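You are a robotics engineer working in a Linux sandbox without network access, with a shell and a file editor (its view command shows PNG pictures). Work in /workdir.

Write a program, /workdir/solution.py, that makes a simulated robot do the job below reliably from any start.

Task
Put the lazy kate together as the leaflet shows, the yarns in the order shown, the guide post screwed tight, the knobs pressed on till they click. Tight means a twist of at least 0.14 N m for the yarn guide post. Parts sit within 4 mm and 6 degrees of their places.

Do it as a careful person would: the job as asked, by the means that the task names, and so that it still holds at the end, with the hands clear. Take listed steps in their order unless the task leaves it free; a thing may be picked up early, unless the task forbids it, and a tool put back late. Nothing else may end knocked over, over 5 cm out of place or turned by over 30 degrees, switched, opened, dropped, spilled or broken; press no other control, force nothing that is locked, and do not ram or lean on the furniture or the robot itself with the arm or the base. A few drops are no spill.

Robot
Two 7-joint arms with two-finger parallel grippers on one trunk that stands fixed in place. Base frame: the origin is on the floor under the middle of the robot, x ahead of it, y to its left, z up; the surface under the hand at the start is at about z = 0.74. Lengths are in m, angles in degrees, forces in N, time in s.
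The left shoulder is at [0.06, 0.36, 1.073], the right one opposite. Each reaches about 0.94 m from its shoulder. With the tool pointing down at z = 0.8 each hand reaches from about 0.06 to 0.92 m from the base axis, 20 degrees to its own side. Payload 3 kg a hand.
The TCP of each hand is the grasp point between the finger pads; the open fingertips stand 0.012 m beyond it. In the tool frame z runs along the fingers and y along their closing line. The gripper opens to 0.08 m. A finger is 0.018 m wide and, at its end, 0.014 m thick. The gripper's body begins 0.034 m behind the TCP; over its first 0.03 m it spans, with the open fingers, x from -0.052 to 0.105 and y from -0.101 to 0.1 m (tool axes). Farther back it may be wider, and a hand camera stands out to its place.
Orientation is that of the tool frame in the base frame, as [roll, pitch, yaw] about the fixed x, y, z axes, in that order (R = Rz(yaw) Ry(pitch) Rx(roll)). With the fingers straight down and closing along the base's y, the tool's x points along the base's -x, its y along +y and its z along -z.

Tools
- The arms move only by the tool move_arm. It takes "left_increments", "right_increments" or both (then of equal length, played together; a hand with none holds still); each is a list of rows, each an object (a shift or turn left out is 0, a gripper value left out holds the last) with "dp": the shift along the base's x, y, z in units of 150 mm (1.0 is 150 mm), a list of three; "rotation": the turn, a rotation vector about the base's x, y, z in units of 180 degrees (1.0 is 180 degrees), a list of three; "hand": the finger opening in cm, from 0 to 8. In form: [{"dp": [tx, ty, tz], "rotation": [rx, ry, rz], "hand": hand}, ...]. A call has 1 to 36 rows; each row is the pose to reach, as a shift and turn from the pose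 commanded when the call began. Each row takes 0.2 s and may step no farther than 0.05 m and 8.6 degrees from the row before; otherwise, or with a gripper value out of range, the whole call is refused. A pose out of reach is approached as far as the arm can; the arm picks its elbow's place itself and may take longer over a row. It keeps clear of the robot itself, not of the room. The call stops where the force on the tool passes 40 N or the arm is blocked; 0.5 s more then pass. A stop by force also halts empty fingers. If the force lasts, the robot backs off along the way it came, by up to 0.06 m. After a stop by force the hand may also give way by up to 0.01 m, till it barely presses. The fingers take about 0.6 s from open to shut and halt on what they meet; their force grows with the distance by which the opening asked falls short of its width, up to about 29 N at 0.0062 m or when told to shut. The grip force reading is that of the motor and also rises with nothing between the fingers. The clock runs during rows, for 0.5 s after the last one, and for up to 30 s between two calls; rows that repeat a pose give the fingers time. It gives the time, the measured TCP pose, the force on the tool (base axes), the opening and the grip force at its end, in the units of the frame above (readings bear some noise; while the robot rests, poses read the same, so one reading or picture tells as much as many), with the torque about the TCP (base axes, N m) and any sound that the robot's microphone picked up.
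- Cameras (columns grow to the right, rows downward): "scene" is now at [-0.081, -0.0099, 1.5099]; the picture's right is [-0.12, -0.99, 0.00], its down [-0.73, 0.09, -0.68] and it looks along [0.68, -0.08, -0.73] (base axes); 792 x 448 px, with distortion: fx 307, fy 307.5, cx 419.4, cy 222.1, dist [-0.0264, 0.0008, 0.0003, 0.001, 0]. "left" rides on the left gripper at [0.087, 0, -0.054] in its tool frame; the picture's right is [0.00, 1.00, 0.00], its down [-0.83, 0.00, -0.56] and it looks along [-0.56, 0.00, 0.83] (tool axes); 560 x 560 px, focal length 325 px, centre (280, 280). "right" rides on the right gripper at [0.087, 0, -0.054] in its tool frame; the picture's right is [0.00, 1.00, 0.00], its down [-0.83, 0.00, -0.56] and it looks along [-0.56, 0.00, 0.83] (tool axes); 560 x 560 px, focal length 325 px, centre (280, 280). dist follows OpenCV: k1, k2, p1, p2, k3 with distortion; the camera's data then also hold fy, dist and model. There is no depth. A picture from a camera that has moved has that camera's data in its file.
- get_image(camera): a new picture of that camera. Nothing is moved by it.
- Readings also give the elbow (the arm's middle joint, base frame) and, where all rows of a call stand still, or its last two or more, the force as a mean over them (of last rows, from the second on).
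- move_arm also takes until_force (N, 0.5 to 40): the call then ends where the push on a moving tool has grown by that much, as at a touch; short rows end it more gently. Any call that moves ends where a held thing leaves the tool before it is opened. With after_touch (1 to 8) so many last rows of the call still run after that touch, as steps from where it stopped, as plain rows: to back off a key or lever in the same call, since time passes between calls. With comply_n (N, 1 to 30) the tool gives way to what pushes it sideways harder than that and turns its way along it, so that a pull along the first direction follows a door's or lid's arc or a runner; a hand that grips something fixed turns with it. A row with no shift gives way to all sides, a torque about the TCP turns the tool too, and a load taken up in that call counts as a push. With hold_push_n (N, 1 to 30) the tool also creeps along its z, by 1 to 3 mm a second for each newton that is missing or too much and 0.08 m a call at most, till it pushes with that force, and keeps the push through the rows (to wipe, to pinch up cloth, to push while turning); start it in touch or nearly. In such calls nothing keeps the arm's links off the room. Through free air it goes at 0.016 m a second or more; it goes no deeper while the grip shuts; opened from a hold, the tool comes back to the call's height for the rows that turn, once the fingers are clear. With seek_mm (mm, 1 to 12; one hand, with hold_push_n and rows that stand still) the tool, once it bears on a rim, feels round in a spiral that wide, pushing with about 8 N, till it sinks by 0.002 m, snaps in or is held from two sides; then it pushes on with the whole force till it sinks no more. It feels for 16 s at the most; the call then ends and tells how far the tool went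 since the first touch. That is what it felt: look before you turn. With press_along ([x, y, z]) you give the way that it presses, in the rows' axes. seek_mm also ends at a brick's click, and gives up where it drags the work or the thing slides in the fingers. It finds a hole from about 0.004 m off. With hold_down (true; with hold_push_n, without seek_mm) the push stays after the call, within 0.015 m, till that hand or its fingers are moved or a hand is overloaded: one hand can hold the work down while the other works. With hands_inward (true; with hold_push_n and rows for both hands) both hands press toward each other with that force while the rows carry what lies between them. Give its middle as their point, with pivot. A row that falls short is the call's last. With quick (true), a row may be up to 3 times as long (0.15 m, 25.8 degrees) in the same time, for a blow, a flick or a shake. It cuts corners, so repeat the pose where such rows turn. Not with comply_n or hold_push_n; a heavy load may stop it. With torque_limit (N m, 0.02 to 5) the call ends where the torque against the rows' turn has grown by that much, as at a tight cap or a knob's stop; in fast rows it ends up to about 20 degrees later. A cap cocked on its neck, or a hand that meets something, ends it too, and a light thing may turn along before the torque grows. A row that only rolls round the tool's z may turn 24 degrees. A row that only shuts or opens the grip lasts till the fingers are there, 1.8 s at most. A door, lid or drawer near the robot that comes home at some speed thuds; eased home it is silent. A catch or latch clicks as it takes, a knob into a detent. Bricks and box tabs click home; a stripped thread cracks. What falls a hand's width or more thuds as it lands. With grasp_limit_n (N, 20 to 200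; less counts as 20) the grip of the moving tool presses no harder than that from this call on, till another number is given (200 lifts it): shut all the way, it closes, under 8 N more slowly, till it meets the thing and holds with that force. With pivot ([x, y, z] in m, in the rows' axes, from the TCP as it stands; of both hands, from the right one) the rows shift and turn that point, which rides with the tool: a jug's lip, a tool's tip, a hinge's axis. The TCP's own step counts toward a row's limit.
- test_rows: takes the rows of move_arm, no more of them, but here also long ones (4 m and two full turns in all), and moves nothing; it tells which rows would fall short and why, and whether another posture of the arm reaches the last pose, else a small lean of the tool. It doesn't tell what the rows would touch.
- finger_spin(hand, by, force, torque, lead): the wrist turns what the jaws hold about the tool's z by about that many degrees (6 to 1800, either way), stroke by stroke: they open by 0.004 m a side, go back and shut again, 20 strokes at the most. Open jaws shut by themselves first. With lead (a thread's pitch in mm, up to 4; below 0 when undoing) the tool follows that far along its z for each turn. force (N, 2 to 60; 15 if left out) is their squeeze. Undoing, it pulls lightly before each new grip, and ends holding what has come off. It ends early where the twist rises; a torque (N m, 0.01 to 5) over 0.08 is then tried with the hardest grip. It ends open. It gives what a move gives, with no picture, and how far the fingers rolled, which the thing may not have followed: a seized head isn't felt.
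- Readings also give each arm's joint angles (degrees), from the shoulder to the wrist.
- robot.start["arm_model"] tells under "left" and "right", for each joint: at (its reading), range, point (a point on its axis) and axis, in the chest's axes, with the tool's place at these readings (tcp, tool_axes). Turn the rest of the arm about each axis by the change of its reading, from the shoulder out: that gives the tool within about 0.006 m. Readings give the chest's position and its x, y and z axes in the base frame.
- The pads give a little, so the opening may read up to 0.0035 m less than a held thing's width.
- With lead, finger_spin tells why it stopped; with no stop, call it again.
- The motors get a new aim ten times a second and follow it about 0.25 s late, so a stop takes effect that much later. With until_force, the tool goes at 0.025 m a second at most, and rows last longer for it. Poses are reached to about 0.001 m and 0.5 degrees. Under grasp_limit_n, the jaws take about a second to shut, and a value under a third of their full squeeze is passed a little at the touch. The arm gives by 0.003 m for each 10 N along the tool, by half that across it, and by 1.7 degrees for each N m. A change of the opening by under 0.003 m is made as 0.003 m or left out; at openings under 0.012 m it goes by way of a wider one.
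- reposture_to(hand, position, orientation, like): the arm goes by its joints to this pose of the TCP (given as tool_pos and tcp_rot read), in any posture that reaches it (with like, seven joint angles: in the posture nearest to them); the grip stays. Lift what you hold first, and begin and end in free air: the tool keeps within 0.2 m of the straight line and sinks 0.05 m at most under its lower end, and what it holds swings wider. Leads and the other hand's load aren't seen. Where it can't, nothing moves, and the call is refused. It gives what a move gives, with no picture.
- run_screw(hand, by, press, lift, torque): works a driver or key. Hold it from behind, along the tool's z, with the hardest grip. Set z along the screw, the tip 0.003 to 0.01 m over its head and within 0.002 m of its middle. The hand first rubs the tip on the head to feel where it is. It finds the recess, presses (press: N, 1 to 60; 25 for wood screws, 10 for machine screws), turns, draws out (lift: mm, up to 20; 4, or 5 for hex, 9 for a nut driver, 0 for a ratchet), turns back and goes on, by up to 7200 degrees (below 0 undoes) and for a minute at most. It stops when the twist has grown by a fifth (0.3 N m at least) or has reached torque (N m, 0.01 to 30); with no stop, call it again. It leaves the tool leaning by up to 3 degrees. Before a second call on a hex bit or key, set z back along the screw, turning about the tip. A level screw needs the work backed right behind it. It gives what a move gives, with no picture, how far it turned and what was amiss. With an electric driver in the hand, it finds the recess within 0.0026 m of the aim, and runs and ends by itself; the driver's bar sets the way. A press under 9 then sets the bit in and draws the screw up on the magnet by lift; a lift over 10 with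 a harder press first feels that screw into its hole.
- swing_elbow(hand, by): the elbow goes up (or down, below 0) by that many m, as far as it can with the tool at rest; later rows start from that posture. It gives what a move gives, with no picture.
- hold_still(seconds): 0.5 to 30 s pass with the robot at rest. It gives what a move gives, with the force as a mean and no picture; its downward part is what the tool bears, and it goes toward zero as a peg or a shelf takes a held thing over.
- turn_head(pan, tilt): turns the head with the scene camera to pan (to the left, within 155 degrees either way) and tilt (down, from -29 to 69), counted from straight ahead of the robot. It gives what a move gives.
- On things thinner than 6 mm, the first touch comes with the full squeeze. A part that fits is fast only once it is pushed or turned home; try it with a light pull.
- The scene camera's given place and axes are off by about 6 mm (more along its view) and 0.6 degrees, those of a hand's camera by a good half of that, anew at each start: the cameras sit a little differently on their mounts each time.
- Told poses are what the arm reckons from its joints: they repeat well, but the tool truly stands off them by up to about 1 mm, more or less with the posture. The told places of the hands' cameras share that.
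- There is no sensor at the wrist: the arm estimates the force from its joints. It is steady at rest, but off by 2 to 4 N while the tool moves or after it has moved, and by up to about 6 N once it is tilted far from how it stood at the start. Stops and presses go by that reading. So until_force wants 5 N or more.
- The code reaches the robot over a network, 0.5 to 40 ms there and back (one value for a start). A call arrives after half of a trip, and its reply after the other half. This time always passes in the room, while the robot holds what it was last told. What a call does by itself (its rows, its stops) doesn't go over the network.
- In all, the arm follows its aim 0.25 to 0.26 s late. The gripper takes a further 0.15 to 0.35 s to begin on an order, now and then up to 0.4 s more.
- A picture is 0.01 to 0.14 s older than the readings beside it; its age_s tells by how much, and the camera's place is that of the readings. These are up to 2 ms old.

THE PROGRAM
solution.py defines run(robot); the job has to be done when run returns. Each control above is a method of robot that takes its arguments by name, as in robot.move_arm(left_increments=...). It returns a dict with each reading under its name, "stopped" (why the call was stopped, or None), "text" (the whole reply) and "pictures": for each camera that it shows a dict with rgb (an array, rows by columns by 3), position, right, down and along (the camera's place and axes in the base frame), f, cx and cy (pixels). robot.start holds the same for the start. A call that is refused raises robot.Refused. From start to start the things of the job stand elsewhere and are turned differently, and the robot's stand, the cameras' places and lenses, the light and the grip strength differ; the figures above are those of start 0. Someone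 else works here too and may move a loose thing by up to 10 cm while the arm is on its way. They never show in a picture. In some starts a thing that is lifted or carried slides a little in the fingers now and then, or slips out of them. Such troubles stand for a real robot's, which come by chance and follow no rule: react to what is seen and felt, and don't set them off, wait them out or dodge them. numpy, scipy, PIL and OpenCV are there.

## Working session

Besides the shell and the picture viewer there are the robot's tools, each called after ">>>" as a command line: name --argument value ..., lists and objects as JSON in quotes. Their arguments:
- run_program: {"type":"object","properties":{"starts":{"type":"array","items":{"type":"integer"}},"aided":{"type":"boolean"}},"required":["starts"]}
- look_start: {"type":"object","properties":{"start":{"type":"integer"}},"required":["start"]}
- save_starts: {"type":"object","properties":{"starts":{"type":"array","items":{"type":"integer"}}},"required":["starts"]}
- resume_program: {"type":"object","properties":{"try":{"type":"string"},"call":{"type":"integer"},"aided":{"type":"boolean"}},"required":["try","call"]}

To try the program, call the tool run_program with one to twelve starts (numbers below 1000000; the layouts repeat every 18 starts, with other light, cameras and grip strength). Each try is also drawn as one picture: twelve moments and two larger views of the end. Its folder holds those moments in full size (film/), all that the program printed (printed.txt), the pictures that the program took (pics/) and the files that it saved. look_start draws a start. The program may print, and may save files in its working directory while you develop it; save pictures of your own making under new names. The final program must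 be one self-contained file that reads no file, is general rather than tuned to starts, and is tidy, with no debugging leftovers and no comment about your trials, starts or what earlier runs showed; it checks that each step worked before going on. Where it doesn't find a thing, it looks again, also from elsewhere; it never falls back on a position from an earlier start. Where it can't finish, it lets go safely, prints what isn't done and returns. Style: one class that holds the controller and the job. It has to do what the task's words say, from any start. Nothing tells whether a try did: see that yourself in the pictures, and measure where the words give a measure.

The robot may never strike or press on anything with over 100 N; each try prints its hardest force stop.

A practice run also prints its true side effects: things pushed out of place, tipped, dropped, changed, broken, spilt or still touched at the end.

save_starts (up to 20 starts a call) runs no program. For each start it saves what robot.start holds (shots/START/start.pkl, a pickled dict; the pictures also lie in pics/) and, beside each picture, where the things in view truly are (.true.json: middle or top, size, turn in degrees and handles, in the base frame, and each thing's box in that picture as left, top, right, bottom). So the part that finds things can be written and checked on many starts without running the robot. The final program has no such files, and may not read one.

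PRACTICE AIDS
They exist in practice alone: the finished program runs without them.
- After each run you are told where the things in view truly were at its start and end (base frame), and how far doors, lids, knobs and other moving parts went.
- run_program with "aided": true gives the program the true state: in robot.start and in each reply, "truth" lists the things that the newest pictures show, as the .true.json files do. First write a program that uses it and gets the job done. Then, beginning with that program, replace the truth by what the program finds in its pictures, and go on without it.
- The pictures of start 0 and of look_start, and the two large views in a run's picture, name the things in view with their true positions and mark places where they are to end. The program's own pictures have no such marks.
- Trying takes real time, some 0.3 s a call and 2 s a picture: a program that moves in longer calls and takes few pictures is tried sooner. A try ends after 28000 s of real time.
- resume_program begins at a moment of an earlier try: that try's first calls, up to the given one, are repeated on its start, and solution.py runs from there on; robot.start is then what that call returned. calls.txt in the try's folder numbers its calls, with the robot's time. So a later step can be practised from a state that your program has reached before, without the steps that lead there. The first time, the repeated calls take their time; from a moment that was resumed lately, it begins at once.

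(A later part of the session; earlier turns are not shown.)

```bash
cd /workdir && cat src/c_view.py src/d_find.py
```

```text
# ---------------------------------------------------------------------------- pictures
def remounted(told, mount):
    """A camera's pose, corrected by a shift and a rotation vector in its own axes."""
    return pose(to_world(told, mount[:3]), told.R @ Rotation.from_rotvec(mount[3:]).as_matrix())


def make_view(picture, mount):
    """A picture with its camera, and its gradients of brightness and of colour."""
    u, _, vt = np.linalg.svd(np.c_[picture["right"], picture["down"], picture["along"]])
    told = pose(picture["position"], u @ vt)
    rgb = np.asarray(picture["rgb"], np.float32)
    smooth = cv2.GaussianBlur(rgb, (0, 0), 0.8)
    grey = smooth.mean(axis=2)
    logs = np.log(cv2.GaussianBlur(rgb, (0, 0), 1.1) + 12.0)
    channels = np.dstack([grey, logs[..., 0] - logs[..., 1], logs[..., 1] - logs[..., 2]])
    gain = np.dstack([1.0 / (cv2.GaussianBlur(grey, (0, 0), 4.0) + 20.0),
                      np.full_like(grey, 2.0), np.full_like(grey, 1.5)])
    gx, gy = (cv2.Sobel(channels, cv2.CV_32F, *d, ksize=3, scale=0.125) * gain
              for d in ((1, 0), (0, 1)))
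    return Record(told=told, camera=remounted(told, mount), f=picture["f"], rgb=smooth,
                  centre=np.array([picture["cx"], picture["cy"]]), gx=gx, gy=gy,
                  free=np.ones(grey.shape, np.float32), maps=None, white=np.zeros(2))


def project(view, points, camera=None):
    local = to_local(camera or view.camera, points)
    return local[..., :2] / np.maximum(local[..., 2:], 1e-4) * view.f + view.centre


def sample(image, pixels, outside=0.0):
    """Bilinear samples of an image at an array of pixels."""
    flat = pixels.reshape(-1, 2).astype(np.float32)
    padded = np.zeros((-(-max(len(flat), 1) // 1024) * 1024, 2), np.float32)
    padded[:len(flat)] = flat
    values = cv2.remap(image, padded.reshape(-1, 1024, 2), None, cv2.INTER_LINEAR,
                       borderValue=(outside,) * 4)
    return values.reshape(len(padded), -1)[:len(flat)].reshape(pixels.shape[:-1] + image.shape[2:])


def in_sight(view, points):
    """Which points fall within the picture and clear of the hand."""
    return sample(view.free, project(view, points)) > 0.99


def image_edges(view, points, tangents):
    """Pixels and unit normals of edges in the picture."""
    pixels = project(view, points)
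    along = unit(project(view, points + 0.2 * MM * tangents) - pixels)
    return pixels, np.stack([along[..., 1], -along[..., 0]], axis=-1)


def edge_strength(view, pixels, normals):
    """How well the picture shows an edge with these normals at these pixels, from 0 to 1."""
    gx, gy = sample(view.gx, pixels), sample(view.gy, pixels)
    across = ((gx * normals[..., :1] + gy * normals[..., 1:]) ** 2).sum(axis=-1)
    along = (gx * gx + gy * gy).sum(axis=-1) - across
    size = np.sqrt(np.maximum(across - 2.0 * along, 0.0))
    return size / (size + 0.035)


def fit_edges(edges_of, start, views, slack, reaches=(5.0, 3.0, 2.0, 1.5, 1.5), prior=None,
              floor=-np.inf):
    """Move a model until its edges lie on those of the pictures.

    edges_of(eye) gives the model's edges in its own frame. slack is how far it may be expected to
    be from the prior pose: along, then about, the columns of slack's frame (m and degrees).
    Edges lower than floor are taken as hidden.
    """
    prior = prior or start
    now = pose(start.p, start.R)
    frame, spread = slack
    both = np.kron(np.eye(2), frame)
    stiffness = both @ np.diag(np.r_[spread[:3], np.radians(spread[3:])] ** -2.0) @ both.T
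    for reach in reaches:
        rows, gaps, weights = [np.zeros((0, 6))], [np.zeros(0)], [np.zeros(0)]
        for view in views:
            points, tangents = edges_of(to_local(now, view.camera.p))
            points, tangents = to_world(now, points), tangents @ now.R.T
            seen = in_sight(view, points) & (points[:, 2] > floor)
            points, tangents = points[seen], tangents[seen]
            pixels, normals = image_edges(view, points, tangents)
            offsets = np.arange(-1.6 * reach - 0.5, 1.6 * reach + 0.6, 0.5)
            strength = edge_strength(view, pixels[:, None] + offsets[:, None] * normals[:, None],
                                     normals[:, None])
            left, middle, right = strength[:, :-2], strength[:, 1:-1], strength[:, 2:]
            merit = middle * np.exp(-0.5 * (offsets[1:-1] / reach) ** 2)
            merit[(middle < left) | (middle < right)] = 0.0
            best = (np.arange(len(points)), merit.argmax(axis=1))
            bend = np.maximum(2 * middle[best] - left[best] - right[best], 1e-6)
            gaps.append(offsets[1:-1][best[1]]
                        + np.clip(0.25 * (right[best] - left[best]) / bend, -0.25, 0.25))
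            weights.append(np.where(merit[best] > 0, middle[best], 0.0) ** 2)
            local = to_local(view.camera, points)
            pull = np.c_[normals, -(normals * local[:, :2]).sum(axis=1) / local[:, 2]]
            pull = pull @ view.camera.R.T * view.f / local[:, 2:]
            rows.append(np.c_[pull, np.cross(points - now.p, pull)])
        rows, gaps, weights = np.vstack(rows), np.concatenate(gaps), np.concatenate(weights)
        astray = np.r_[now.p - prior.p, Rotation.from_matrix(now.R @ prior.R.T).as_rotvec()]
        step = np.zeros(6)
        for scale in np.geomspace(reach, max(0.6, reach / 3), 4):
            trust = weights / (1 + ((gaps - rows @ step) / scale) ** 2) ** 2
            step = np.linalg.solve(rows.T * trust @ rows + stiffness,
                                   rows.T @ (trust * gaps) - stiffness @ astray)
        now = pose(now.p + step[:3], Rotation.from_rotvec(step[3:]).as_matrix() @ now.R)
    now.count = len(gaps)
    agreement = np.sqrt(weights) * np.exp(-0.5 * ((gaps - rows @ step) / 0.7) ** 2)
    now.score = agreement.sum() / max(len(gaps), 15)
    return now


def level_grid(middle, half, z, cell):
    """A grid of points on a level plane: rows run along x, columns along y."""
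    xs, ys = (np.arange(m - h, m + h, cell) for m, h in zip(middle[:2], half))
    return np.dstack(np.meshgrid(xs, ys, [z], indexing="ij"))


def peaks(score, floor, size, most):
    """Indices of the highest local maxima of a map."""
    found = np.argwhere((score == maximum_filter(score, size)) & (score > floor))
    return [tuple(i) for i in found[np.argsort(-score[tuple(found.T)])][:most]]


def calibrate(views, pixels, base):
    """The camera's correction and the base's pose that explain the bushes in several views."""
    def misses(x):
        bushes = to_world(pose(x[6:9], turn("z", x[9])), BUSHES)
        errors = [project(view, bushes, remounted(view.told, x[:6])) - seen
                  for view, seen in zip(views, pixels)]
        return np.r_[np.ravel(errors), 0.2 * x[:3] / (4 * MM), 0.2 * x[3:6] / np.radians(0.5)]

    start = np.r_[np.zeros(6), base.p, heading(base.R[:, 0])]
    fit = least_squares(misses, start, loss="soft_l1", f_scale=0.5, x_scale=[MM] * 9 + [1.0])
    return fit.x[:6], pose(fit.x[6:9], turn("z", fit.x[9])), np.sqrt(np.mean(fit.fun ** 2))


def mask_out(view, points, margin=5):
    """Mark the picture of a convex thing as hidden."""
    hull = cv2.convexHull(np.clip(project(view, points), -5000, 5000).round().astype(np.int32))
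    cv2.fillConvexPoly(view.free, hull, 0.0)
    cv2.polylines(view.free, [hull], True, 0.0, margin)


# ---------------------------------------------------------------------------- finding things
def edge_maps(view):
    """Edge strength by direction, widened by a pixel; what is hidden counts as undecided."""
    if view.maps is None:
        pixels = np.dstack(np.meshgrid(*map(np.arange, view.free.shape[::-1])))
        view.maps = [cv2.dilate(edge_strength(view, pixels, np.float32([np.cos(a), np.sin(a)])),
                                np.ones((3, 3))) for a in np.arange(8) * np.pi / 8]
    return np.pad(np.where(view.free > 0, view.maps, 0.25), ((0, 0), (1, 1), (1, 1)),
                  constant_values=0.25)


def match(view, maps, points, tangents, places):
    """The mean edge strength of a model that is shifted to each of several nearby places."""
    normals = image_edges(view, places.mean(axis=0) + points, tangents)[1]
    direction = np.round(np.arctan2(normals[:, 1], normals[:, 0]) * 8 / np.pi).astype(int) % 8
    local = np.float32(to_local(view.camera, places))[:, None] + np.float32(points @ view.camera.R)
    scale = view.f / np.maximum(local[..., 2], 1e-4)
    u, v = (np.clip(local[..., i] * scale + (view.centre[i] + 1.5), 0, maps.shape[2 - i] - 1)
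            for i in (0, 1))
    return maps[direction, v.astype(int), u.astype(int)].mean(axis=1)


def search_grid(view, middle, half):
    """A level grid about a point that is fine enough for this picture, and its tiles."""
    cell = 2.3 * np.linalg.norm(view.camera.p - middle) / view.f
    grid = level_grid(middle, half, middle[2], cell)
    corners = product(range(0, grid.shape[0], 50), range(0, grid.shape[1], 50))
    return grid, cell, [np.s_[i:i + 50, j:j + 50] for i, j in corners]


def find_flat(view, edges, guess, half, yaws):
    """The pose of a flat model, shifted and turned from a guess, that suits the picture."""
    maps, (grid, _, tiles) = edge_maps(view), search_grid(view, guess.p, half)
    best = (-1.0, None)
    for yaw, rise, tile in product(yaws, (-5 * MM, 0.0, 5 * MM), tiles):
        axes, places = turn("z", yaw) @ guess.R, grid[tile].reshape(-1, 3) + rise * UP
        scores = match(view, maps, *(e @ axes.T for e in edges(15 * MM)), places)
        if scores.max() > best[0]:
            best = (scores.max(), pose(places[scores.argmax()], axes))
    return fit_flat([view], edges, best[1], 5 * MM)


def fit_flat(views, edges, start, give):
    slack = (np.eye(3), [give, give, give, 0.05, 0.05, 2.0])
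    return fit_edges(lambda eye, model=edges(4 * MM): model, start, views, slack)


def fit_bush(views, middle):
    slack = (np.eye(3), [2 * MM, 2 * MM, 0.2 * MM, 0.01, 0.01, 0.01])
    return fit_edges(lambda eye: circle(BUSH_RADIUS, 0.0, 48), pose(middle), views, slack,
                     (2.0, 1.5, 1.5))


def tone_at(view, points):
    """The colour at these points as log red/green and log green/blue, against the grey board."""
    logs = np.log(sample(view.rgb, project(view, points)) + 1.0)
    return logs[..., :2] - logs[..., 1:] - view.white


def likeness(view, shape, points):
    """From 0 to 1, how well the colours at these points suit a kind of part."""
    miss = (tone_at(view, points) - shape.tone) / [0.07, 0.04 + 0.16 * shape.tone[1]]
    return np.exp(-0.5 * (miss ** 2).sum(axis=-1))


def seen_skin(part, rings, view):
    points = to_world(part, facing(part.shape, rings, to_local(part, view.camera.p)))
    return points[in_sight(view, points)]


def read_yarns(view, leaflet):
    """The colours of the yarns in the leaflet's picture of the finished kate, or None."""
    patch = level_grid((0, 0), (4 * MM, 3 * MM), 0.0, MM).reshape(-1, 3)
    points = to_world(leaflet, LEAFLET_YARNS[:, None] + patch)
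    tones = np.median(tone_at(view, points), axis=1)
    distinct = min(np.linalg.norm(a - b) for a, b in combinations(tones, 2)) > 0.25
    return tones if distinct and in_sight(view, points).all() else None


def yarn_of(bobbin, views, yarns):
    """Which of the leaflet's yarns is on a bobbin; None if too little of it shows."""
    rings = [(24.1, h) for h in range(14, 66, 6)]
    tones = np.vstack([tone_at(view, seen_skin(bobbin, rings, view)) for view in views])
    if len(tones) < 8:
        return None
    return int(np.linalg.norm(yarns - np.median(tones, axis=0), axis=1).argmin())


def scan(view, shape, middle, half, slabs, most):
    """The poses at rest around a point in which a kind of part suits the picture best."""
    maps, (grid, cell, tiles) = edge_maps(view), search_grid(view, middle, half)
    grid[..., 2] = floor_under(slabs, grid)
    scores = np.zeros((len(shape.rests),) + grid.shape[:2])
    for tile, (axis, score) in product(tiles, zip(shape.rests, scores)):
        axes, lift = turn_onto(UP, axis), rest_height(shape, axis)
        places = grid[tile] + lift * UP
        eye = (view.camera.p - places.mean(axis=(0, 1))) @ axes
        weight = in_sight(view, places).astype(float)
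        if weight.any() and shape.skin:
            skin = facing(shape, shape.skin, eye) @ axes.T
            skin = skin[::len(skin) // 8 + 1]
            weight *= likeness(view, shape, places[:, :, None] + skin).mean(axis=2)
        worth = weight > 0.25
        if worth.any():
            points, tangents = (e @ axes.T for e in outline(shape, eye, 4 * MM))
            keep = points[:, 2] > -lift - MM
            score[tile][worth] = (match(view, maps, points[keep], tangents[keep], places[worth])
                                  * weight[worth] ** 0.3)
    spots = peaks(scores.max(axis=0), 0.3, int(20 * MM / cell) | 1, most)
    axes = [shape.rests[scores[:, i, j].argmax()] for i, j in spots]
    return [pose(grid[spot] + rest_height(shape, axis) * UP, turn_onto(UP, axis))
            for spot, axis in zip(spots, axes)]


def fit_part(shape, start, views, slack, **options):
    """Fit a part's outline, and judge the colour within it."""
    fit = fit_edges(lambda eye: outline(shape, eye), start, views, slack, **options)
    part = placed(shape, fit, score=fit.score, colour=1.0)
    if shape.skin:
        colours = np.concatenate([likeness(view, shape, seen_skin(part, shape.skin, view))
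                                  for view in views])
        part.colour = colours.sum() / max(len(colours), 1)
    return part


def fit_eyelet(post, views):
    """The post's axes, turned about its own axis so that x lies in the plane of the eyelet."""
    slack = (post.R, [0.2 * MM, 0.2 * MM, 0.5 * MM, 0.2, 0.2, 10.0])
    fits = [fit_edges(eyelet_outline, pose(post.p, post.R @ turn("z", spin)), views, slack,
                      (4.0, 2.0, 1.5)) for spin in range(0, 180, 10)]
    x = max(fits, key=lambda fit: fit.score).R[:, 0]
    return post.R @ turn("z", heading(x @ post.R))


def on_leaflet(view, leaflet, point):
    """Whether a point would be hidden by the leaflet, so that what shows there is only printed."""
    eye, spot = to_local(leaflet, [view.camera.p, point])
    crossing = eye + (spot - eye) * eye[2] / (eye[2] - spot[2])
    return spot[2] < 0 < eye[2] and (np.abs(crossing[:2]) < LEAFLET_HALF).all()


def floor_for(shape, guess, scene):
    """The height under which a part's edges are hidden: an upright spindle stands in a hole."""
    return floor_under(scene.slabs, guess.p) + MM if shape is SPINDLE and guess.R[2, 2] > 0.9 else 0.0


def is_sure(part):
    return part.score * part.colour ** 0.5 > 0.36 and part.colour > 0.5


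def spot_parts(view, scene, shape, middle, half):
    """The parts of a kind that one picture shows around a point, besides the known ones."""
    found = []
    slack = (np.eye(3), [4 * MM, 4 * MM, 3 * MM, 8.0, 8.0, 8.0])
    for guess in scan(view, shape, middle, half, scene.slabs, 8):
        part = fit_part(shape, guess, [view], slack, reaches=(3.0, 2.0, 1.5),
                        floor=floor_for(shape, guess, scene))
        if (is_sure(part) and in_sight(view, part.p) and not on_leaflet(view, scene.leaflet, part.p)
                and (shape is not SPINDLE or spindle_is_real(view, scene, part))):
            found.append(part)
            mask_out(view, surface(part), 3)
    return found


def spindle_is_real(view, scene, spindle):
    """Any two lines look like a spindle, so it has to stand in a hole or show where it ends."""
    if spindle.R[2, 2] > 0.9:
        return np.linalg.norm((scene.holes - spindle.p)[:, :2], axis=1).min() < 6 * MM
    return False


def refit_part(part, views, scene):
    """The best pose of a part in close pictures, and by how much it beats quite other poses."""
    shape = part.shape
    starts = [part] + scan(views[0], shape, part.p, (25 * MM, 25 * MM), scene.slabs, 2)
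    if shape is KNOB or shape is PAD or (shape is BOBBIN and part.R[2, 2] > 0.5):
        starts += [pose(part.p, turn_onto(UP, axis)) for axis in shape.rests
                   if shape is KNOB or axis[2] > 0.5]
    elif part.R[2, 2] < 0.5:
        starts += [pose(start.p, start.R @ turn("x", 180)) for start in starts]
    slack = (np.eye(3), [6 * MM, 6 * MM, 5 * MM, 12.0, 12.0, 12.0])
    fits = [fit_part(shape, start, views, slack, reaches=(8.0, 5.0, 3.0, 2.0, 1.5, 1.5),
                     floor=floor_for(shape, start, scene)) for start in starts]
    best = max(fits, key=lambda fit: fit.score)
    if shape.reversible and best.R[2, 2] < 0:
        best.R = best.R @ turn("x", 180)
    alike = (np.abs if shape.reversible else np.array)([fit.R[:, 2] @ best.R[:, 2] for fit in fits])
    return best, best.score - max([0.0] + [fit.score for fit, a in zip(fits, alike) if a < 0.8])


def fit_held(held, views):
    """The pose of a part in the fingers, in the tool's frame; it may have slid or swivelled."""
    views = [Record(**{**vars(view), "camera": relative(view.tool, view.camera)}) for view in views]
    slack = (np.eye(3), [3 * MM, 0.7 * MM, 3 * MM, 2.0, 3.0, 2.0])
    slides = [shifted(held, slide * MM * held.R[:, 2]) for slide in (0, -4, 4, -9, -15)]
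    starts = slides + [pose(start.p @ turn("y", swivel).T, turn("y", swivel) @ start.R)
                       for start in slides[:2] for swivel in (-8, 8, -18, 18)]
    fits = [fit_part(held.shape, start, views, slack, reaches=(10.0, 6.0, 4.0, 2.5, 1.5, 1.5))
            for start in starts]
    best = max(fits, key=lambda fit: fit.score + 0.03 * (fit is fits[0]))
    best.yarn = held.yarn
    if held.shape is POST:
        best.R = fit_eyelet(best, views)
    return best


def fit_tip(views, base, seat):
    """The top of a seat's spindle, which may lean a little in its bush."""
    foot = pose(to_world(base, BUSHES[seat.index] - BUSH_DEPTH * UP))
    middle = UP * SPINDLE.length / 2
    floor = to_world(base, seat.middle)[2] - seat.shape.length / 2 - 5 * MM
    slack = (np.eye(3), [0.7 * MM, 0.7 * MM, 0.7 * MM, 1.5, 1.5, 0.01])

    def edges(eye):
        spindle = moved(outline(SPINDLE, eye - middle, MM), middle)
        if seat.shape is not KNOB:
            return spindle
        bobbin = UP * (BUSH_DEPTH + PAD.length + BOBBIN.length / 2)
        return joined([spindle, moved(outline(BOBBIN, eye - bobbin), bobbin)])

    fits = [fit_edges(edges, pose(foot.p, turn_onto(UP, axis)), views, slack, prior=foot,
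                      reaches=(3.0, 2.0, 1.5, 1.5), floor=floor - 8 * MM * (seat.shape is KNOB))
            for axis in [UP] + leaning(1.3, 60)]
    best = max(fits, key=lambda fit: fit.score)
    return to_world(best, 2 * middle), best.score
```

```bash
cd /workdir && cat src/e_plan.py
```

```text
# ---------------------------------------------------------------------------- reach and room
DOWN = np.diag([-1.0, 1.0, -1.0])
LENS = np.array([0.087, 0.0, -0.054])
SIGHT = unit(np.array([-0.56, 0.0, 0.83]))
FULL_STRETCH = 0.705
WIDE_OPEN = 80 * MM
FINGERTIP = 12 * MM


def attitude(yaw, tilt, roll=0.0):
    """The tool's axes; with all angles 0 it points down, and a tilt above 0 raises its camera."""
    return turn("z", yaw) @ turn("y", tilt) @ turn("x", roll) @ DOWN


def easy_yaw(hand, point):
    """The tool's yaw at a point for which the last joint is in the middle of its range."""
    return heading(point - hand.shoulder) - 45.0 * hand.side


def angles_of(hand, tool):
    """Yaw, tilt and roll of the tool, with the yaw counted the way the wrist can turn."""
    axes, easy = tool.R @ DOWN, easy_yaw(hand, tool.p)
    return np.array([easy + (heading(axes[:, 0]) - easy + 180.0) % 360.0 - 180.0,
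                     -np.degrees(np.arcsin(axes[2, 0])), heading(axes[2, :0:-1])])


def stretch(hand, tool):
    """The distance from the shoulder to the wrist."""
    z = tool.R[:, 2]
    flange = tool.p - 0.207 * z - hand.shoulder
    return np.linalg.norm(flange - 0.088 * unit(flange - (flange @ z) * z))


def strain(hand, tool):
    """How awkward a pose is for the arm; infinite beyond its range."""
    twist = abs(angles_of(hand, tool)[0] - easy_yaw(hand, tool.p))
    reach = stretch(hand, tool)
    if twist > 157.0 or reach > FULL_STRETCH:
        return np.inf
    backward = tool.R[:, 2] @ unit((hand.shoulder - tool.p) * [1, 1, 0])
    return (twist / 140.0) ** 4 + max(reach - 0.66, 0.0) / 0.035 + 5.0 * max(backward - 0.4, 0.0)


def effort(hand, tool):
    """How far a pose is from where the hand is now."""
    swing = np.abs(angles_of(hand, tool) - angles_of(hand, hand.tool)).sum()
    return np.linalg.norm(tool.p - hand.tool.p) + swing / 300.0


def within_reach(hand, tool):
    """A pose, drawn toward the shoulder if it is too far for the arm."""
    excess = max(stretch(hand, tool) - FULL_STRETCH, 0.0)
    return shifted(tool, 1.05 * excess * unit((hand.shoulder - tool.p) * [1, 1, 0]))


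def sweep(hand, start, goal, step=10 * MM):
    """Closely spaced tool poses that lead from start to goal."""
    a, b = angles_of(hand, start), angles_of(hand, goal)
    count = int(max(np.linalg.norm(goal.p - start.p) / step, np.abs(b - a).sum() / 3.9)) + 1
    return [within_reach(hand, pose(start.p + (goal.p - start.p) * t, attitude(*(a + (b - a) * t))))
            for t in np.arange(1, count + 1) / count]


def path_through(hand, waypoints, step):
    """The poses for the rows of a move, with a pause at each waypoint so that no corner is cut."""
    path = [hand.tool]
    for goal in waypoints:
        poses = sweep(hand, path[-1], goal, min(step, 10 * MM))
        for this, following in zip(poses, poses[1:]):
            if (np.linalg.norm(following.p - path[-1].p) > step
                    or np.linalg.norm(turn_between(path[-1], following)) > 8.0):
                path.append(this)
        path += [poses[-1]] * 2
    return path[1:]


def rows_for(hand, path):
    return [{"dp": ((tool.p - hand.tool.p) / 0.15).tolist(),
             "rotation": (turn_between(hand.tool, tool) / 180.0).tolist()} for tool in path]


def stacked(groups):
    return np.vstack([np.zeros((0, 3))] + [points.reshape(-1, 3) for points in groups])


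def make_scene(base, board, leaflet, parts):
    """What a hand must keep clear of: level tops with their rims, and points on all else."""
    slabs, holes, points = [], [], [surface(part) for part in parts]
    if base:
        slabs.append((base, BASE_HALF))
        holes.append(to_world(base, np.vstack([BUSHES, STUD])))
    if board:
        slabs += [(board, BOARD_HALF), (compose(board, pose(RACK_SLOTS[1])), RACK_HALF)]
        holes.append(to_world(board, RACK_SLOTS))
    if leaflet:
        points.append(to_world(leaflet, level_grid((0, 0), LEAFLET_HALF + 5 * MM, 0, 10 * MM)))
    rims = [to_world(frame, rectangle(half, 4 * MM)[0]) for frame, half in slabs]
    return Record(base=base, board=board, leaflet=leaflet, parts=parts, slabs=slabs,
                  rims=stacked(rims), holes=stacked(holes), points=stacked(points))


def without(scene, part, *others):
    """The scene without one part, and with some others."""
    parts = [p for p in scene.parts if p is not part] + list(others)
    return make_scene(scene.base, scene.board, scene.leaflet, parts)


def room(scene, tool, gap, held=None):
    """The space left between the hand, with what it holds, and the things; -1 if it is too low."""
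    boxes = hand_boxes(gap)
    margins = np.array([1, 1, 1, 1, 2.5, 3, 3, 3, 3, 5, 10]) * MM

    def space(points):
        local = to_local(tool, points)
        local = local[(np.abs(local[:, :2]) < 0.15).all(axis=1), None]
        outside = np.maximum(boxes[:, 0] - local, local - boxes[:, 1]).max(axis=2) - margins
        return outside.min(initial=40 * MM)

    corners = to_world(tool, box_corners(boxes))
    heights = corners[..., 2] - floor_under(scene.slabs, corners) - margins[:, None]
    if heights.min() < 0 or space(scene.rims) < 0:
        return -1.0
    if held is None:
        return space(scene.points)
    part, shape = compose(tool, held), held.shape
    if part.p[2] - drop_of(shape, part.R[:, 2]) < floor_under(scene.slabs, part.p) + 5 * MM:
        return -1.0
    local = to_local(part, np.vstack([scene.points, scene.rims]))
    outside = np.maximum(np.hypot(local[:, 0], local[:, 1]) - shape.radius,
                         np.abs(local[:, 2]) - shape.length / 2)
    return min(space(scene.points), outside.min())


def crowding(space):
    """The cost of having so little space; infinite if there is none."""
    return np.inf if space < 0 else 2.0 * np.exp(-space / (4 * MM))


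def route(scene, hand, goal, gap):
    """Waypoints of the lowest clear way to a pose, or None."""
    ends = [room(scene, tool, gap, hand.held) for tool in (hand.tool, goal)]
    near_end, midway = min(0.7 * min(ends), 8 * MM), 12 * MM
    lowest = max(hand.tool.p[2], goal.p[2])
    for height in [None] + list(np.arange(lowest, 1.16, 0.02)):
        over = [within_reach(hand, pose([*tool.p[:2], height], tool.R))
                for tool in (hand.tool, goal) if height]
        waypoints = over + [goal]
        poses = (p for a, b in zip([hand.tool] + over, waypoints) for p in sweep(hand, a, b))
        if all(room(scene, p, gap, hand.held) >= (
                near_end if min(np.linalg.norm((p.p - e.p)[:2]) for e in (hand.tool, goal)) < 0.03
                else max(near_end, midway * (min(ends) > 0))) for p in poses):
            return [w for w, before in zip(waypoints, [hand.tool] + over)
                    if w is goal or abs(w.p - before.p).max() > MM or not np.allclose(w.R, before.R)]
    return None


def by_cost(plans):
    return sorted((plan for plan in plans if np.isfinite(plan.cost)), key=lambda plan: plan.cost)


def best_first(plans, further_cost, batch=25):
    """Yield the usable ones of some ranked plans, roughly from the cheapest on.

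    further_cost completes a plan. That is slow, so it is done batch by batch.
    """
    def usable():
        for plan in plans:
            plan.cost += further_cost(plan)
            if np.isfinite(plan.cost):
                yield plan

    source = usable()
    while chosen := by_cost(islice(source, batch)):
        yield from chosen


# ---------------------------------------------------------------------------- plans
# A plan is a record with a cost and the tool poses to go through.
def aimed(target, yaw, tilt, distance):
    """The tool pose whose camera looks at a point from so far away."""
    axes = attitude(yaw, tilt)
    return pose(target - axes @ (distance * SIGHT + LENS), axes)


def overview_plans(hand, target, yaw, tilt, distance):
    """A look from higher up than anything on the board, and looks from near there."""
    for more_yaw, farther in product((0, 15, -15), (0.0, 0.06)):
        tool = aimed(target, yaw + more_yaw, tilt, distance + farther)
        sight = tool.R @ SIGHT
        tool = shifted(tool, sight * max(TABLE_Z + 0.17 - tool.p[2], 0.0) / sight[2])
        yield Record(poses=[within_reach(hand, tool)])


def look_plans(scene, hand, target, radius, earlier):
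    """Poses that give a clear, close look at a thing from another side than the earlier views."""
    def further_cost(plan):
        tool = plan.poses[0]
        line = to_world(tool, LENS) - target
        offsets = scene.points - target
        along = offsets @ unit(line)
        aside = np.linalg.norm(offsets - np.outer(along, unit(line)), axis=1)
        blocking = (along > 0) & (along < np.linalg.norm(line)) & (aside < radius)
        blocking &= np.hypot(offsets[:, 0], offsets[:, 1]) > radius + 5 * MM
        space = min(room(scene, shifted(tool, -drop * UP), WIDE_OPEN) for drop in (0.0, 12 * MM))
        return crowding(space - 8 * MM) + min(blocking.sum() / 6, 3.0)

    plans = []
    for yaw, tilt, far in product(range(-135, 136, 15), (-20, -8, 4, 16, 30), (1, 1.3, 1.7, 2.2)):
        tool = aimed(target, easy_yaw(hand, target) + yaw, tilt, far * (0.13 + 1.5 * radius))
        apart = min([angle_between(tool.R @ SIGHT, view.camera.R[:, 2]) for view in earlier] + [45])
        cost = 1.5 * (far - 1) + (45 - apart) / 10 + abs(tilt - 4) / 40
        plans.append(Record(cost=cost + strain(hand, tool) + effort(hand, tool), poses=[tool]))
    return best_first(by_cost(plans), further_cost)


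def slant_of(held):
    """The tool's tilt at which a held part is upright."""
    return np.degrees(np.arctan2(held.R[0, 2], -held.R[2, 2]))


def holding(held, place, yaw, lean=0.0):
    """The tool pose that has a held part standing on a point, leaning so far from upright."""
    axis = turn("y", -np.sign(slant_of(held)) * lean) @ UP
    axes = turn("z", yaw) @ turn_onto(DOWN @ held.R[:, 2], axis) @ DOWN
    return pose(place + UP * drop_of(held.shape, axis) - axes @ held.p, axes)


def opening_for(shape):
    return shape.width + 14 * MM


def clear_above(tool, top):
    """A pose raised so that the fingertips are well above some height."""
    return shifted(tool, UP * max(top + FINGERTIP + 15 * MM - tool.p[2], 20 * MM))


def insert_plans(scene, hand, held, seat):
    """Ways to see a seat from both sides of the held part, and then to lower the part into it."""
    shape, mouth = held.shape, to_world(scene.base, seat.mouth)

    def further_cost(plan):
        over = holding(held, mouth, plan.yaw)
        for plan.depth in np.arange(seat.travel, seat.entry, -2 * MM):
            home = shifted(over, -plan.depth * UP)
            space = room(scene, home, opening_for(shape))
            if shape is not PAD or space > 0:
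                break
        aside = over.R[:, 1] * (shape.radius + 20 * MM)
        for rise in np.arange(20 * MM, 0.14 if space > 0 else 0.0, 15 * MM):
            looks = [within_reach(hand, shifted(over, rise * UP + s * aside)) for s in (1, -1)]
            if min(room(scene, p, shape.width, held) for p in sweep(hand, *looks)) > 8 * MM:
                plan.poses = looks + [over, home]
                return strain(hand, home) + 10.0 * rise + (0.0 if shape is PAD else crowding(space))
        return np.inf

    plans = []
    in_line = heading(scene.base.R[:, 1]) - heading(holding(held, mouth, 0.0).R @ held.R[:, 0])
    for turned in range(0, 360, 15) if abs(slant_of(held)) <= shape.slant else ():
        tool = holding(held, mouth, in_line + turned)
        eyelet_askew = abs(np.sin(np.radians(turned))) if shape is POST else 0.0
        plans.append(Record(cost=strain(hand, tool) + effort(hand, tool) + 8.0 * eyelet_askew,
                            yaw=in_line + turned))
    return best_first(by_cost(plans), further_cost, 8)


def free_spots(scene, shape):
    """Level places where a part could be stood for a moment."""
    spots = []
    for frame, half in scene.slabs:
        reach = np.maximum(half - 20 * MM, 0.0)
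        lines = [np.linspace(-r, r, 1 + int(np.ceil(r / (17 * MM)))) for r in reach]
        grid = to_world(frame, [(x, y, 0.0) for x, y in product(*lines)])
        things = np.vstack([scene.points, scene.rims[scene.rims[:, 2] > frame.p[2] + 10 * MM]])
        for spot in grid[floor_under(scene.slabs, grid) < frame.p[2] + MM]:
            if (np.linalg.norm((things - spot)[:, :2], axis=1).min() > shape.radius + 22 * MM
                    and np.linalg.norm(scene.holes - spot, axis=1).min() > shape.radius + 12 * MM):
                spots.append(spot)
    return spots


def rest_plans(scene, hand, held, spots, goal):
    """Ways to set a part down, on its foot or else on its side, on the way to a goal."""
    shape = held.shape
    leans = {POST.name: (0, 90), SPINDLE.name: (90,), PAD.name: (0,), BOBBIN.name: (0, 90),
             KNOB.name: (0, 8, 16, 85, 92)}[shape.name]

    def further_cost(plan):
        tool = shifted(plan.tool, plan.spot)
        plan.poses = [shifted(tool, 25 * MM * UP), tool]
        cost = strain(hand, tool)
        return cost + crowding(room(scene, tool, opening_for(shape))) if cost < np.inf else cost

    plans = []
    for lean, yaw in product(leans, range(0, 360, 15)):
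        tool = holding(held, 2.5 * MM * UP, yaw, lean)
        lowest = to_world(tool, box_corners(hand_boxes(0.0)))[..., 2].min()
        axis = UP if lean < 45 else unit(tool.R @ held.R[:, 2] * [1, 1, 0])
        rest = pose(UP * drop_of(shape, axis), turn_onto(UP, axis))
        for spot in spots:
            if spot[2] + lowest > TABLE_Z and tool.R[2, 2] < -0.2:
                way = np.linalg.norm(spot - hand.tool.p) + 2.0 * np.linalg.norm(spot - goal)
                plans.append(Record(cost=lean / 16 + 3.0 * way, spot=spot, yaw=yaw, lean=lean,
                                    tool=tool, after=placed(shape, shifted(rest, spot), held.yarn)))
    return best_first(by_cost(plans), further_cost, 100)


def grasp_plans(scene, hand, part, slants):
    """Ways to take a part with the fingers at these angles to its axis."""
    shape, gap = part.shape, opening_for(part.shape)
    top = surface(part)[:, 2].max()

    def further_cost(plan):
        for shallower in np.arange(0.0, 6.1 * MM, 1.0 * MM):
            tool = shifted(plan.tool, -shallower * plan.tool.R[:, 2])
            space = room(scene, tool, gap)
            if space > 0:
                plan.poses = [clear_above(tool, top), tool]
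                plan.held = placed(shape, relative(tool, plan.frame), part.yarn)
                if min(room(scene, p, gap) for p in sweep(hand, tool, plan.poses[0])) > 0:
                    return shallower / (4 * MM) + crowding(space)
            elif -1 < space < -6 * MM:
                break
        return np.inf

    plans = []
    ends = (1, -1) if shape.reversible and part.R[2, 2] < 0.5 else (1,)
    for end, slant, spin in product(ends, slants, range(0, 360, 15)):
        axis = end * part.R[:, 2]
        frame = pose(part.p, turn_onto(UP, axis))
        axes = frame.R @ attitude(heading(axis) + spin, slant)
        tilt = angle_between(axes[:, 2], -UP)
        if tilt < 50 and abs(axes[2, 1]) < 0.3:
            along = shape.grip[1] + (shape.grip[0] - shape.grip[1]) * np.cos(np.radians(slant))
            tool = pose(part.p + axis * (along - shape.length / 2), axes)
            cost = abs(slant) / 15 + (tilt / 35) ** 2 + 4.0 * abs(axes[2, 1])
            plans.append(Record(cost=cost + strain(hand, tool) + effort(hand, tool), tool=tool,
                                frame=frame, slant=slant))
    return best_first(by_cost(plans), further_cost)


def followed_by(grasps, next_plans):
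    """Those grasps after which there is a way to go on."""
    onward = {}

    def further_cost(plan):
        if plan.slant not in onward:
            onward[plan.slant] = min([p.cost for p in islice(next_plans(plan.held), 1)] + [np.inf])
        return onward[plan.slant]

    return best_first(grasps, further_cost)


def direct_plans(scene, hand, part, seat):
    """Grasps from which this hand can put a part straight into its seat."""
    slants = [s for s in (0, 10, -10, 18, -18, 24, -24, 30, -30, 46, -46, 62, 66, 75)
              if abs(s) <= part.shape.slant]
    others = without(scene, part)
    return followed_by(grasp_plans(scene, hand, part, slants),
                       lambda held: insert_plans(others, hand, held, seat))


def staging_plans(scene, hands, hand, held, seat):
    """Ways to set a part down so that it is better placed for being taken again."""
    def onward(plan, taker):
        later = without(scene, None, plan.after)
        if plan.lean < 45:
            return direct_plans(later, taker, plan.after, seat)
        return grasp_plans(later, taker, plan.after, (62, 65))

    verdicts = {}
    goal = to_world(scene.base, seat.middle)
    for plan in rest_plans(scene, hand, held, free_spots(scene, held.shape), goal):
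        key = (*plan.spot, plan.yaw if plan.lean > 45 else None)
        if key not in verdicts:
            verdicts[key] = any(any(onward(plan, taker)) for taker in hands)
        if verdicts[key]:
            yield plan


def aside_plans(scene, hand, held, blocked):
    """Ways to set a part down on the board, well away from a point where it was in the way."""
    spots = [spot for spot in free_spots(scene, held.shape)
             if spot[2] < scene.board.p[2] + MM and np.linalg.norm(spot - blocked) > 0.17]
    return rest_plans(scene, hand, held, spots, hand.tool.p)


def indirect_plans(scene, hand, part, set_down_plans):
    """Grasps from which this hand can set a part down again."""
    slants = [0, 10, -10, 20, -20, 30, -30, -44, 62, 65, 72, 90, -90, 152, 156, -134]
    others = without(scene, part)
    return followed_by(grasp_plans(scene, hand, part, slants),
                       lambda held: set_down_plans(others, hand, held))
```

```bash
cd /workdir && sed -n 1,300p src/f_job.py
```

```text
# ---------------------------------------------------------------------------- the job
TRAVEL_STEP, CARRY_STEP, GENTLE_STEP, FEELING_STEP = 40 * MM, 25 * MM, 6 * MM, 2.5 * MM
CALIBRATION_LOOKS = [(0, -20, 0.22), (-70, 0, 0.2), (-70, 25, 0.24), (0, 20, 0.2), (70, 25, 0.24),
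                     (70, 0, 0.2)]
# Looks over the table, as (x, y) from the board's middle, yaw and tilt, for the left hand's half.
FIRST_LOOKS = [(0.06, 0.08, 0, 20), (0.06, 0.30, 0, 20)]
FURTHER_LOOKS = [(0.08, 0.30, -80, 15), (0.08, 0.12, 80, 15), (-0.18, 0.30, 0, 25),
                 (-0.18, 0.05, 0, 25), (0.22, 0.34, 0, 5)]


class KateAssembler:
    """Takes the robot through the leaflet's steps, and keeps track of where everything is.

    A step that goes wrong raises RuntimeError. It is then tried again from what is found.
    """

    def __init__(self, robot):
        self.robot = robot
        self.hands = [Record(name=name, side=side, shoulder=np.array([0.06, 0.36 * side, 1.073]),
                             mount=np.zeros(6), white=None, held=None, parked=False)
                      for name, side in (("right", -1), ("left", 1))]
        self.base = self.board = self.leaflet = self.yarns = None
        self.loose = []         # the parts that lie about
        self.filled = []        # the seats that have a part in them
        self.done = []          # the seats whose part is fast and was seen to sit right
        self.lost_near = []     # where parts have gone missing
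        self.blocked = None     # the point that the part in the hand is being moved away from
        self.fastened = False   # whether the last part was felt to be tight or heard to click
        self.take_readings(robot.start)

    # ------------------------------------------------------------------------ the robot
    def take_readings(self, reply):
        for hand in self.hands:
            if f"{hand.name}_tool_pos" in reply:
                angles = reply[f"{hand.name}_tcp_rot"]
                hand.tool = pose(reply[f"{hand.name}_tool_pos"],
                                 Rotation.from_euler("xyz", angles, degrees=True).as_matrix())
                hand.gap = reply[f"{hand.name}_finger_gap"]
                hand.force = np.array(reply[f"{hand.name}_ft_force"])

    def call(self, control, **arguments):
        reply = getattr(self.robot, control)(**arguments)
        self.take_readings(reply)
        if hand := self.holder():
            if hand.gap < hand.held.shape.width - 6 * MM:
                self.lose_part(hand)
        if "snap" in reply["text"] or "click" in reply["text"]:
            self.fastened = True
        return reply

    def play(self, hand, rows, **options):
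        return self.call("move_arm", **{f"{hand.name}_increments": rows}, **options)

    def move(self, hand, waypoints, step, gap=None, **options):
        """Move through some poses; tell why the move was stopped, if it was."""
        hand.parked = False
        path = path_through(hand, waypoints, step)
        for first in range(0, len(path), 20):
            rows = rows_for(hand, path[first:first + 20])
            if gap is not None and abs(gap - hand.gap) > 3 * MM:
                rows[0]["hand"] = 100.0 * gap
            if stopped := self.play(hand, rows, **options)["stopped"]:
                return stopped
        return None

    def go(self, hand, waypoints, step, gap=None):
        """Move through free air."""
        stopped = self.move(hand, waypoints, step, gap)
        if stopped or np.linalg.norm(hand.tool.p - waypoints[-1].p) > 10 * MM:
            raise RuntimeError(f"the {hand.name} arm didn't get there: {stopped}")

    def lower(self, hand, waypoints, step, force):
        """Go down through some poses, and stop at what is touched twice at the same height."""
        touched_at = np.inf
        while self.move(hand, waypoints, step, until_force=force):
            height = hand.tool.p[2]
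            if height < waypoints[-1].p[2] + 4 * MM or height > touched_at - MM:
                return
            touched_at = height
            waypoints = [w for w in waypoints if w.p[2] < height]
            self.move(hand, [shifted(hand.tool, 3 * MM * UP)], GENTLE_STEP)

    def grip(self, hand, gap):
        self.play(hand, [{"hand": 100.0 * gap}])

    def reachable(self, hand, waypoints):
        path = path_through(hand, waypoints, 1.0)
        some = [path[i] for i in np.unique(np.linspace(0, len(path) - 1, 36).round().astype(int))]
        reply = self.robot.test_rows(**{f"{hand.name}_increments": rows_for(hand, some)})
        return not any("would fall short" in key for key in reply)

    def set_out(self, hand, plans, gap=None):
        """Go to the first pose of the best plan that the arm can carry out, and give that plan."""
        for other in self.hands:
            if other is not hand:
                self.park(other)
        return self.travel(hand, plans, gap)

    def travel(self, hand, plans, gap):
        scene = self.scene()
        for plan in islice(plans, 25):
            waypoints = route(scene, hand, plan.poses[0], max(gap or 0.0, hand.gap))
            if waypoints and self.reachable(hand, waypoints + plan.poses[1:]):
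                self.go(hand, waypoints, CARRY_STEP if hand.held else TRAVEL_STEP, gap)
                return plan
        raise RuntimeError(f"the {hand.name} hand finds no clear way")

    def park(self, hand):
        if not hand.parked:
            places = [pose([0.40, 0.46 * hand.side, z], attitude(yaw, 0))
                      for z, yaw in product((1.05, 1.0), (0, -40 * hand.side))]
            self.travel(hand, (Record(poses=[place]) for place in places), None)
            hand.parked = True

    def look(self, hand):
        """A picture from a hand's camera, with the hand's own parts marked as hidden."""
        view = make_view(self.call("get_image", camera=hand.name)["pictures"][hand.name], hand.mount)
        view.tool = hand.tool
        if hand.white is not None:
            view.white = hand.white
        for corners in box_corners(hand_boxes(hand.gap)[:5]):
            mask_out(view, to_world(hand.tool, corners))
        return view

    def overview(self, hand, target, yaw, tilt, distance=0.40):
        self.set_out(hand, overview_plans(hand, target, yaw, tilt, distance), WIDE_OPEN)
        return self.look(hand)

    def close_look(self, hand, target, radius, earlier):
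        self.set_out(hand, look_plans(self.scene(), hand, target, radius, earlier), WIDE_OPEN)
        return self.look(hand)

    # ------------------------------------------------------------------------ what is where
    def holder(self):
        return next((hand for hand in self.hands if hand.held), None)

    def nearer_hand(self, point):
        """The hand at work, unless the point is far off for it and the other hand is nearer."""
        return min(self.hands, key=lambda hand: 0.1 * hand.parked
                   + max(np.linalg.norm((point - hand.shoulder)[:2]), 0.62))

    def scene(self):
        seated = [placed(seat.shape, compose(self.base, pose(seat.middle))) for seat in self.filled]
        return make_scene(self.base, self.board, self.leaflet, self.loose + seated)

    def missing(self, shape):
        known = self.loose + self.filled + [hand.held for hand in self.hands if hand.held]
        return sum(thing.shape is shape for thing in known) < shape.count

    def forget(self, part):
        self.loose = [other for other in self.loose if other is not part]

    def lose_part(self, hand):
        name, hand.held = hand.held.shape.name, None
        self.lost_near.append(hand.tool.p)
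        raise RuntimeError(f"the {name} has slipped out of the fingers")

    def find_base(self, hand):
        """Look for the base from above, first where it was last seen."""
        guess = self.base or pose([0.62, -0.05, TABLE_Z + BOARD_HEIGHT + BASE_HEIGHT])
        for aside, yaw in ((0.0, 0), (0.15, 0), (-0.15, 0), (0.0, -50 * hand.side)):
            middle = shifted(guess, np.array([0.0, aside, 0.0]))
            view = self.overview(hand, middle.p, yaw, 15)
            base = find_flat(view, base_edges, middle, (0.18, 0.22), range(-36, 37, 3))
            if base.score > (0.38 if self.filled else 0.5):
                self.base = base
                return
        raise RuntimeError("the base isn't found")

    def calibrate(self, hand):
        """Find how a hand's camera truly sits, from looks at the bushes from several sides."""
        middle = to_world(self.base, BUSHES[1])
        views, pixels = [], []
        for yaw, tilt, distance in CALIBRATION_LOOKS:
            view = self.overview(hand, middle, heading(middle - hand.shoulder) + yaw, tilt, distance)
            base = find_flat(view, base_edges, self.base, (25 * MM, 25 * MM), range(-3, 4))
            bushes = [fit_bush([view], bush) for bush in to_world(base, BUSHES)]
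            if min(bush.score for bush in bushes) > 0.35:
                views.append(view)
                pixels.append(project(view, [bush.p for bush in bushes]))
        if len(views) >= len(CALIBRATION_LOOKS) - 1:
            mount, base, error = calibrate(views, pixels, self.base)
            if error < 0.8:
                hand.mount, self.base = mount, base
                return
        self.find_base(hand)
        raise RuntimeError(f"the {hand.name} camera's pictures of the base don't agree")

    def find_board(self, hand):
        guess = pose(self.base.p - BASE_HEIGHT * UP)
        for yaw in (0, 40, -40):
            view = self.overview(hand, guess.p + [0.08, 0.0, 0.0], yaw, 20, 0.45)
            board = find_flat(view, board_edges, guess, (0.14, 0.14), range(-6, 7))
            if board.score > 0.45:
                self.board = pose([*board.p[:2], guess.p[2]], board.R)
                return view
        raise RuntimeError("the board isn't found")

    def balance_white(self, hand, view):
        """Take the colour of the grey board as this camera's white."""
        points = to_world(self.board, level_grid((0, 0), BOARD_HALF, 0.0, 5 * MM)).reshape(-1, 3)
        bare = floor_under(self.scene().slabs, points) < self.board.p[2] + MM
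        hand.white = np.median(tone_at(view, points[bare & in_sight(view, points)]), axis=0)
        view.white = hand.white

    def read_leaflet(self, hand):
        middle = to_world(self.board, [0.27, 0.0, 0.0]) * [1, 1, 0]
        middle[2] = TABLE_Z + LEAFLET_HALF[0] * np.sin(np.radians(LEAFLET_SLOPE)) + 4 * MM
        guess = pose(middle, self.board.R @ turn("y", -LEAFLET_SLOPE))
        for aside in (0.0, -0.12, 0.12):
            view = self.overview(hand, middle + [0.0, aside, 0.0], 0, -20)
            leaflet = find_flat(view, leaflet_edges, guess, (0.1, 0.2), range(-12, 13, 2))
            if leaflet.score > 0.42 and (yarns := read_yarns(view, leaflet)) is not None:
                self.leaflet, self.yarns = leaflet, yarns
                return
        raise RuntimeError("the leaflet can't be read")

    def add_parts(self, hand, target, yaw, tilt, distance=0.40):
        """Look at a stretch of the table for the kinds of part that are missing."""
        view = self.overview(hand, target, yaw, tilt, distance)
        if hand.white is None:
            self.balance_white(hand, view)
        for part in self.scene().parts:
            mask_out(view, surface(part), 3)
        middle = view.camera.p + view.camera.R[:, 2] * distance * 0.9
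        middle[2] = TABLE_Z
        for shape in (BOBBIN, KNOB, PAD, SPINDLE, POST):
            if self.missing(shape):
                self.loose += spot_parts(view, self.scene(), shape, middle, (0.7 * distance,) * 2)

    def sweep_table(self, hand, looks):
        for x, y, yaw, tilt in looks:
            if any(self.missing(seat.shape) for seat in SEATS):
                self.add_parts(hand, to_world(self.board, [x, y * hand.side, 0.0]),
                               yaw * hand.side, tilt)

    def search(self):
        """Look for missing parts where they were last, and then all over the table."""
        while self.lost_near:
            target = np.r_[self.lost_near.pop()[:2], self.board.p[2]]
            hand = self.nearer_hand(target)
            for yaw in (0, 70, -70):
                if any(self.missing(seat.shape) for seat in SEATS):
                    self.add_parts(hand, target, heading(target - hand.shoulder) + yaw, 18, 0.32)
        for looks in (FIRST_LOOKS, FURTHER_LOOKS):
            for hand in sorted(self.hands, key=lambda hand: hand.parked):
                self.sweep_table(hand, looks)

    def inspect(self, hand, part):
        """Measure a loose part from close by; give it anew."""
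        views, shape = [self.close_look(hand, part.p, part.shape.radius, [])], part.shape
        while len(views) < 4:
            views.append(self.close_look(hand, part.p, shape.radius, views))
            best, lead = refit_part(part, views, self.scene())
            if lead > 0.08 or best.score < 0.25:
                break
        self.forget(part)
        if best.score < 0.3 or best.colour < 0.35:
            self.lost_near.append(part.p)
            raise RuntimeError(f"the {shape.name} isn't where it was seen")
        if shape is not SPINDLE and best.R[2, 2] > np.cos(np.radians(6 if shape is KNOB else 4)):
            best.R = np.eye(3)
        if shape is BOBBIN:
            best.yarn = yarn_of(best, views, self.yarns)
        self.loose.append(best)
        return best

    def follow_base(self, hand, views):
        """Refit the base to some pictures; look for it anew if it has been moved."""
        base = fit_flat(views, base_edges, self.base, 1.5 * MM)
        if base.score > 0.3 and np.linalg.norm(base.p - self.base.p) < 4 * MM:
            self.base = base
            return
        self.set_out(hand, overview_plans(hand, self.base.p, 0, 15, 0.4))
        raise RuntimeError("the base has been moved")

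    # ------------------------------------------------------------------------ taking parts
    def plans_for(self, hand, part, seat):
        """Grasps for a part: straight for its seat if that can be, else by way of a set-down."""
        scene = self.scene()
        if self.blocked is not None:
            yield from indirect_plans(scene, hand, part, self.set_down_plans(seat))
        elif any(any(direct_plans(scene, other, part, seat)) for other in self.hands):
            yield from direct_plans(scene, hand, part, seat)
        else:
            yield from indirect_plans(scene, hand, part, self.set_down_plans(seat))

    def set_down_plans(self, seat):
        if self.blocked is not None:
            return lambda scene, hand, held: aside_plans(scene, hand, held, self.blocked)
        return lambda scene, hand, held: staging_plans(scene, self.hands, hand, held, seat)

    def best_hand(self, part, seat):
        offers = [(plan.cost, hand) for hand in self.hands
                  for plan in islice(self.plans_for(hand, part, seat), 1)]
        return min(offers, key=lambda offer: offer[0])[1] if offers else None

    def choose(self, seat):
```

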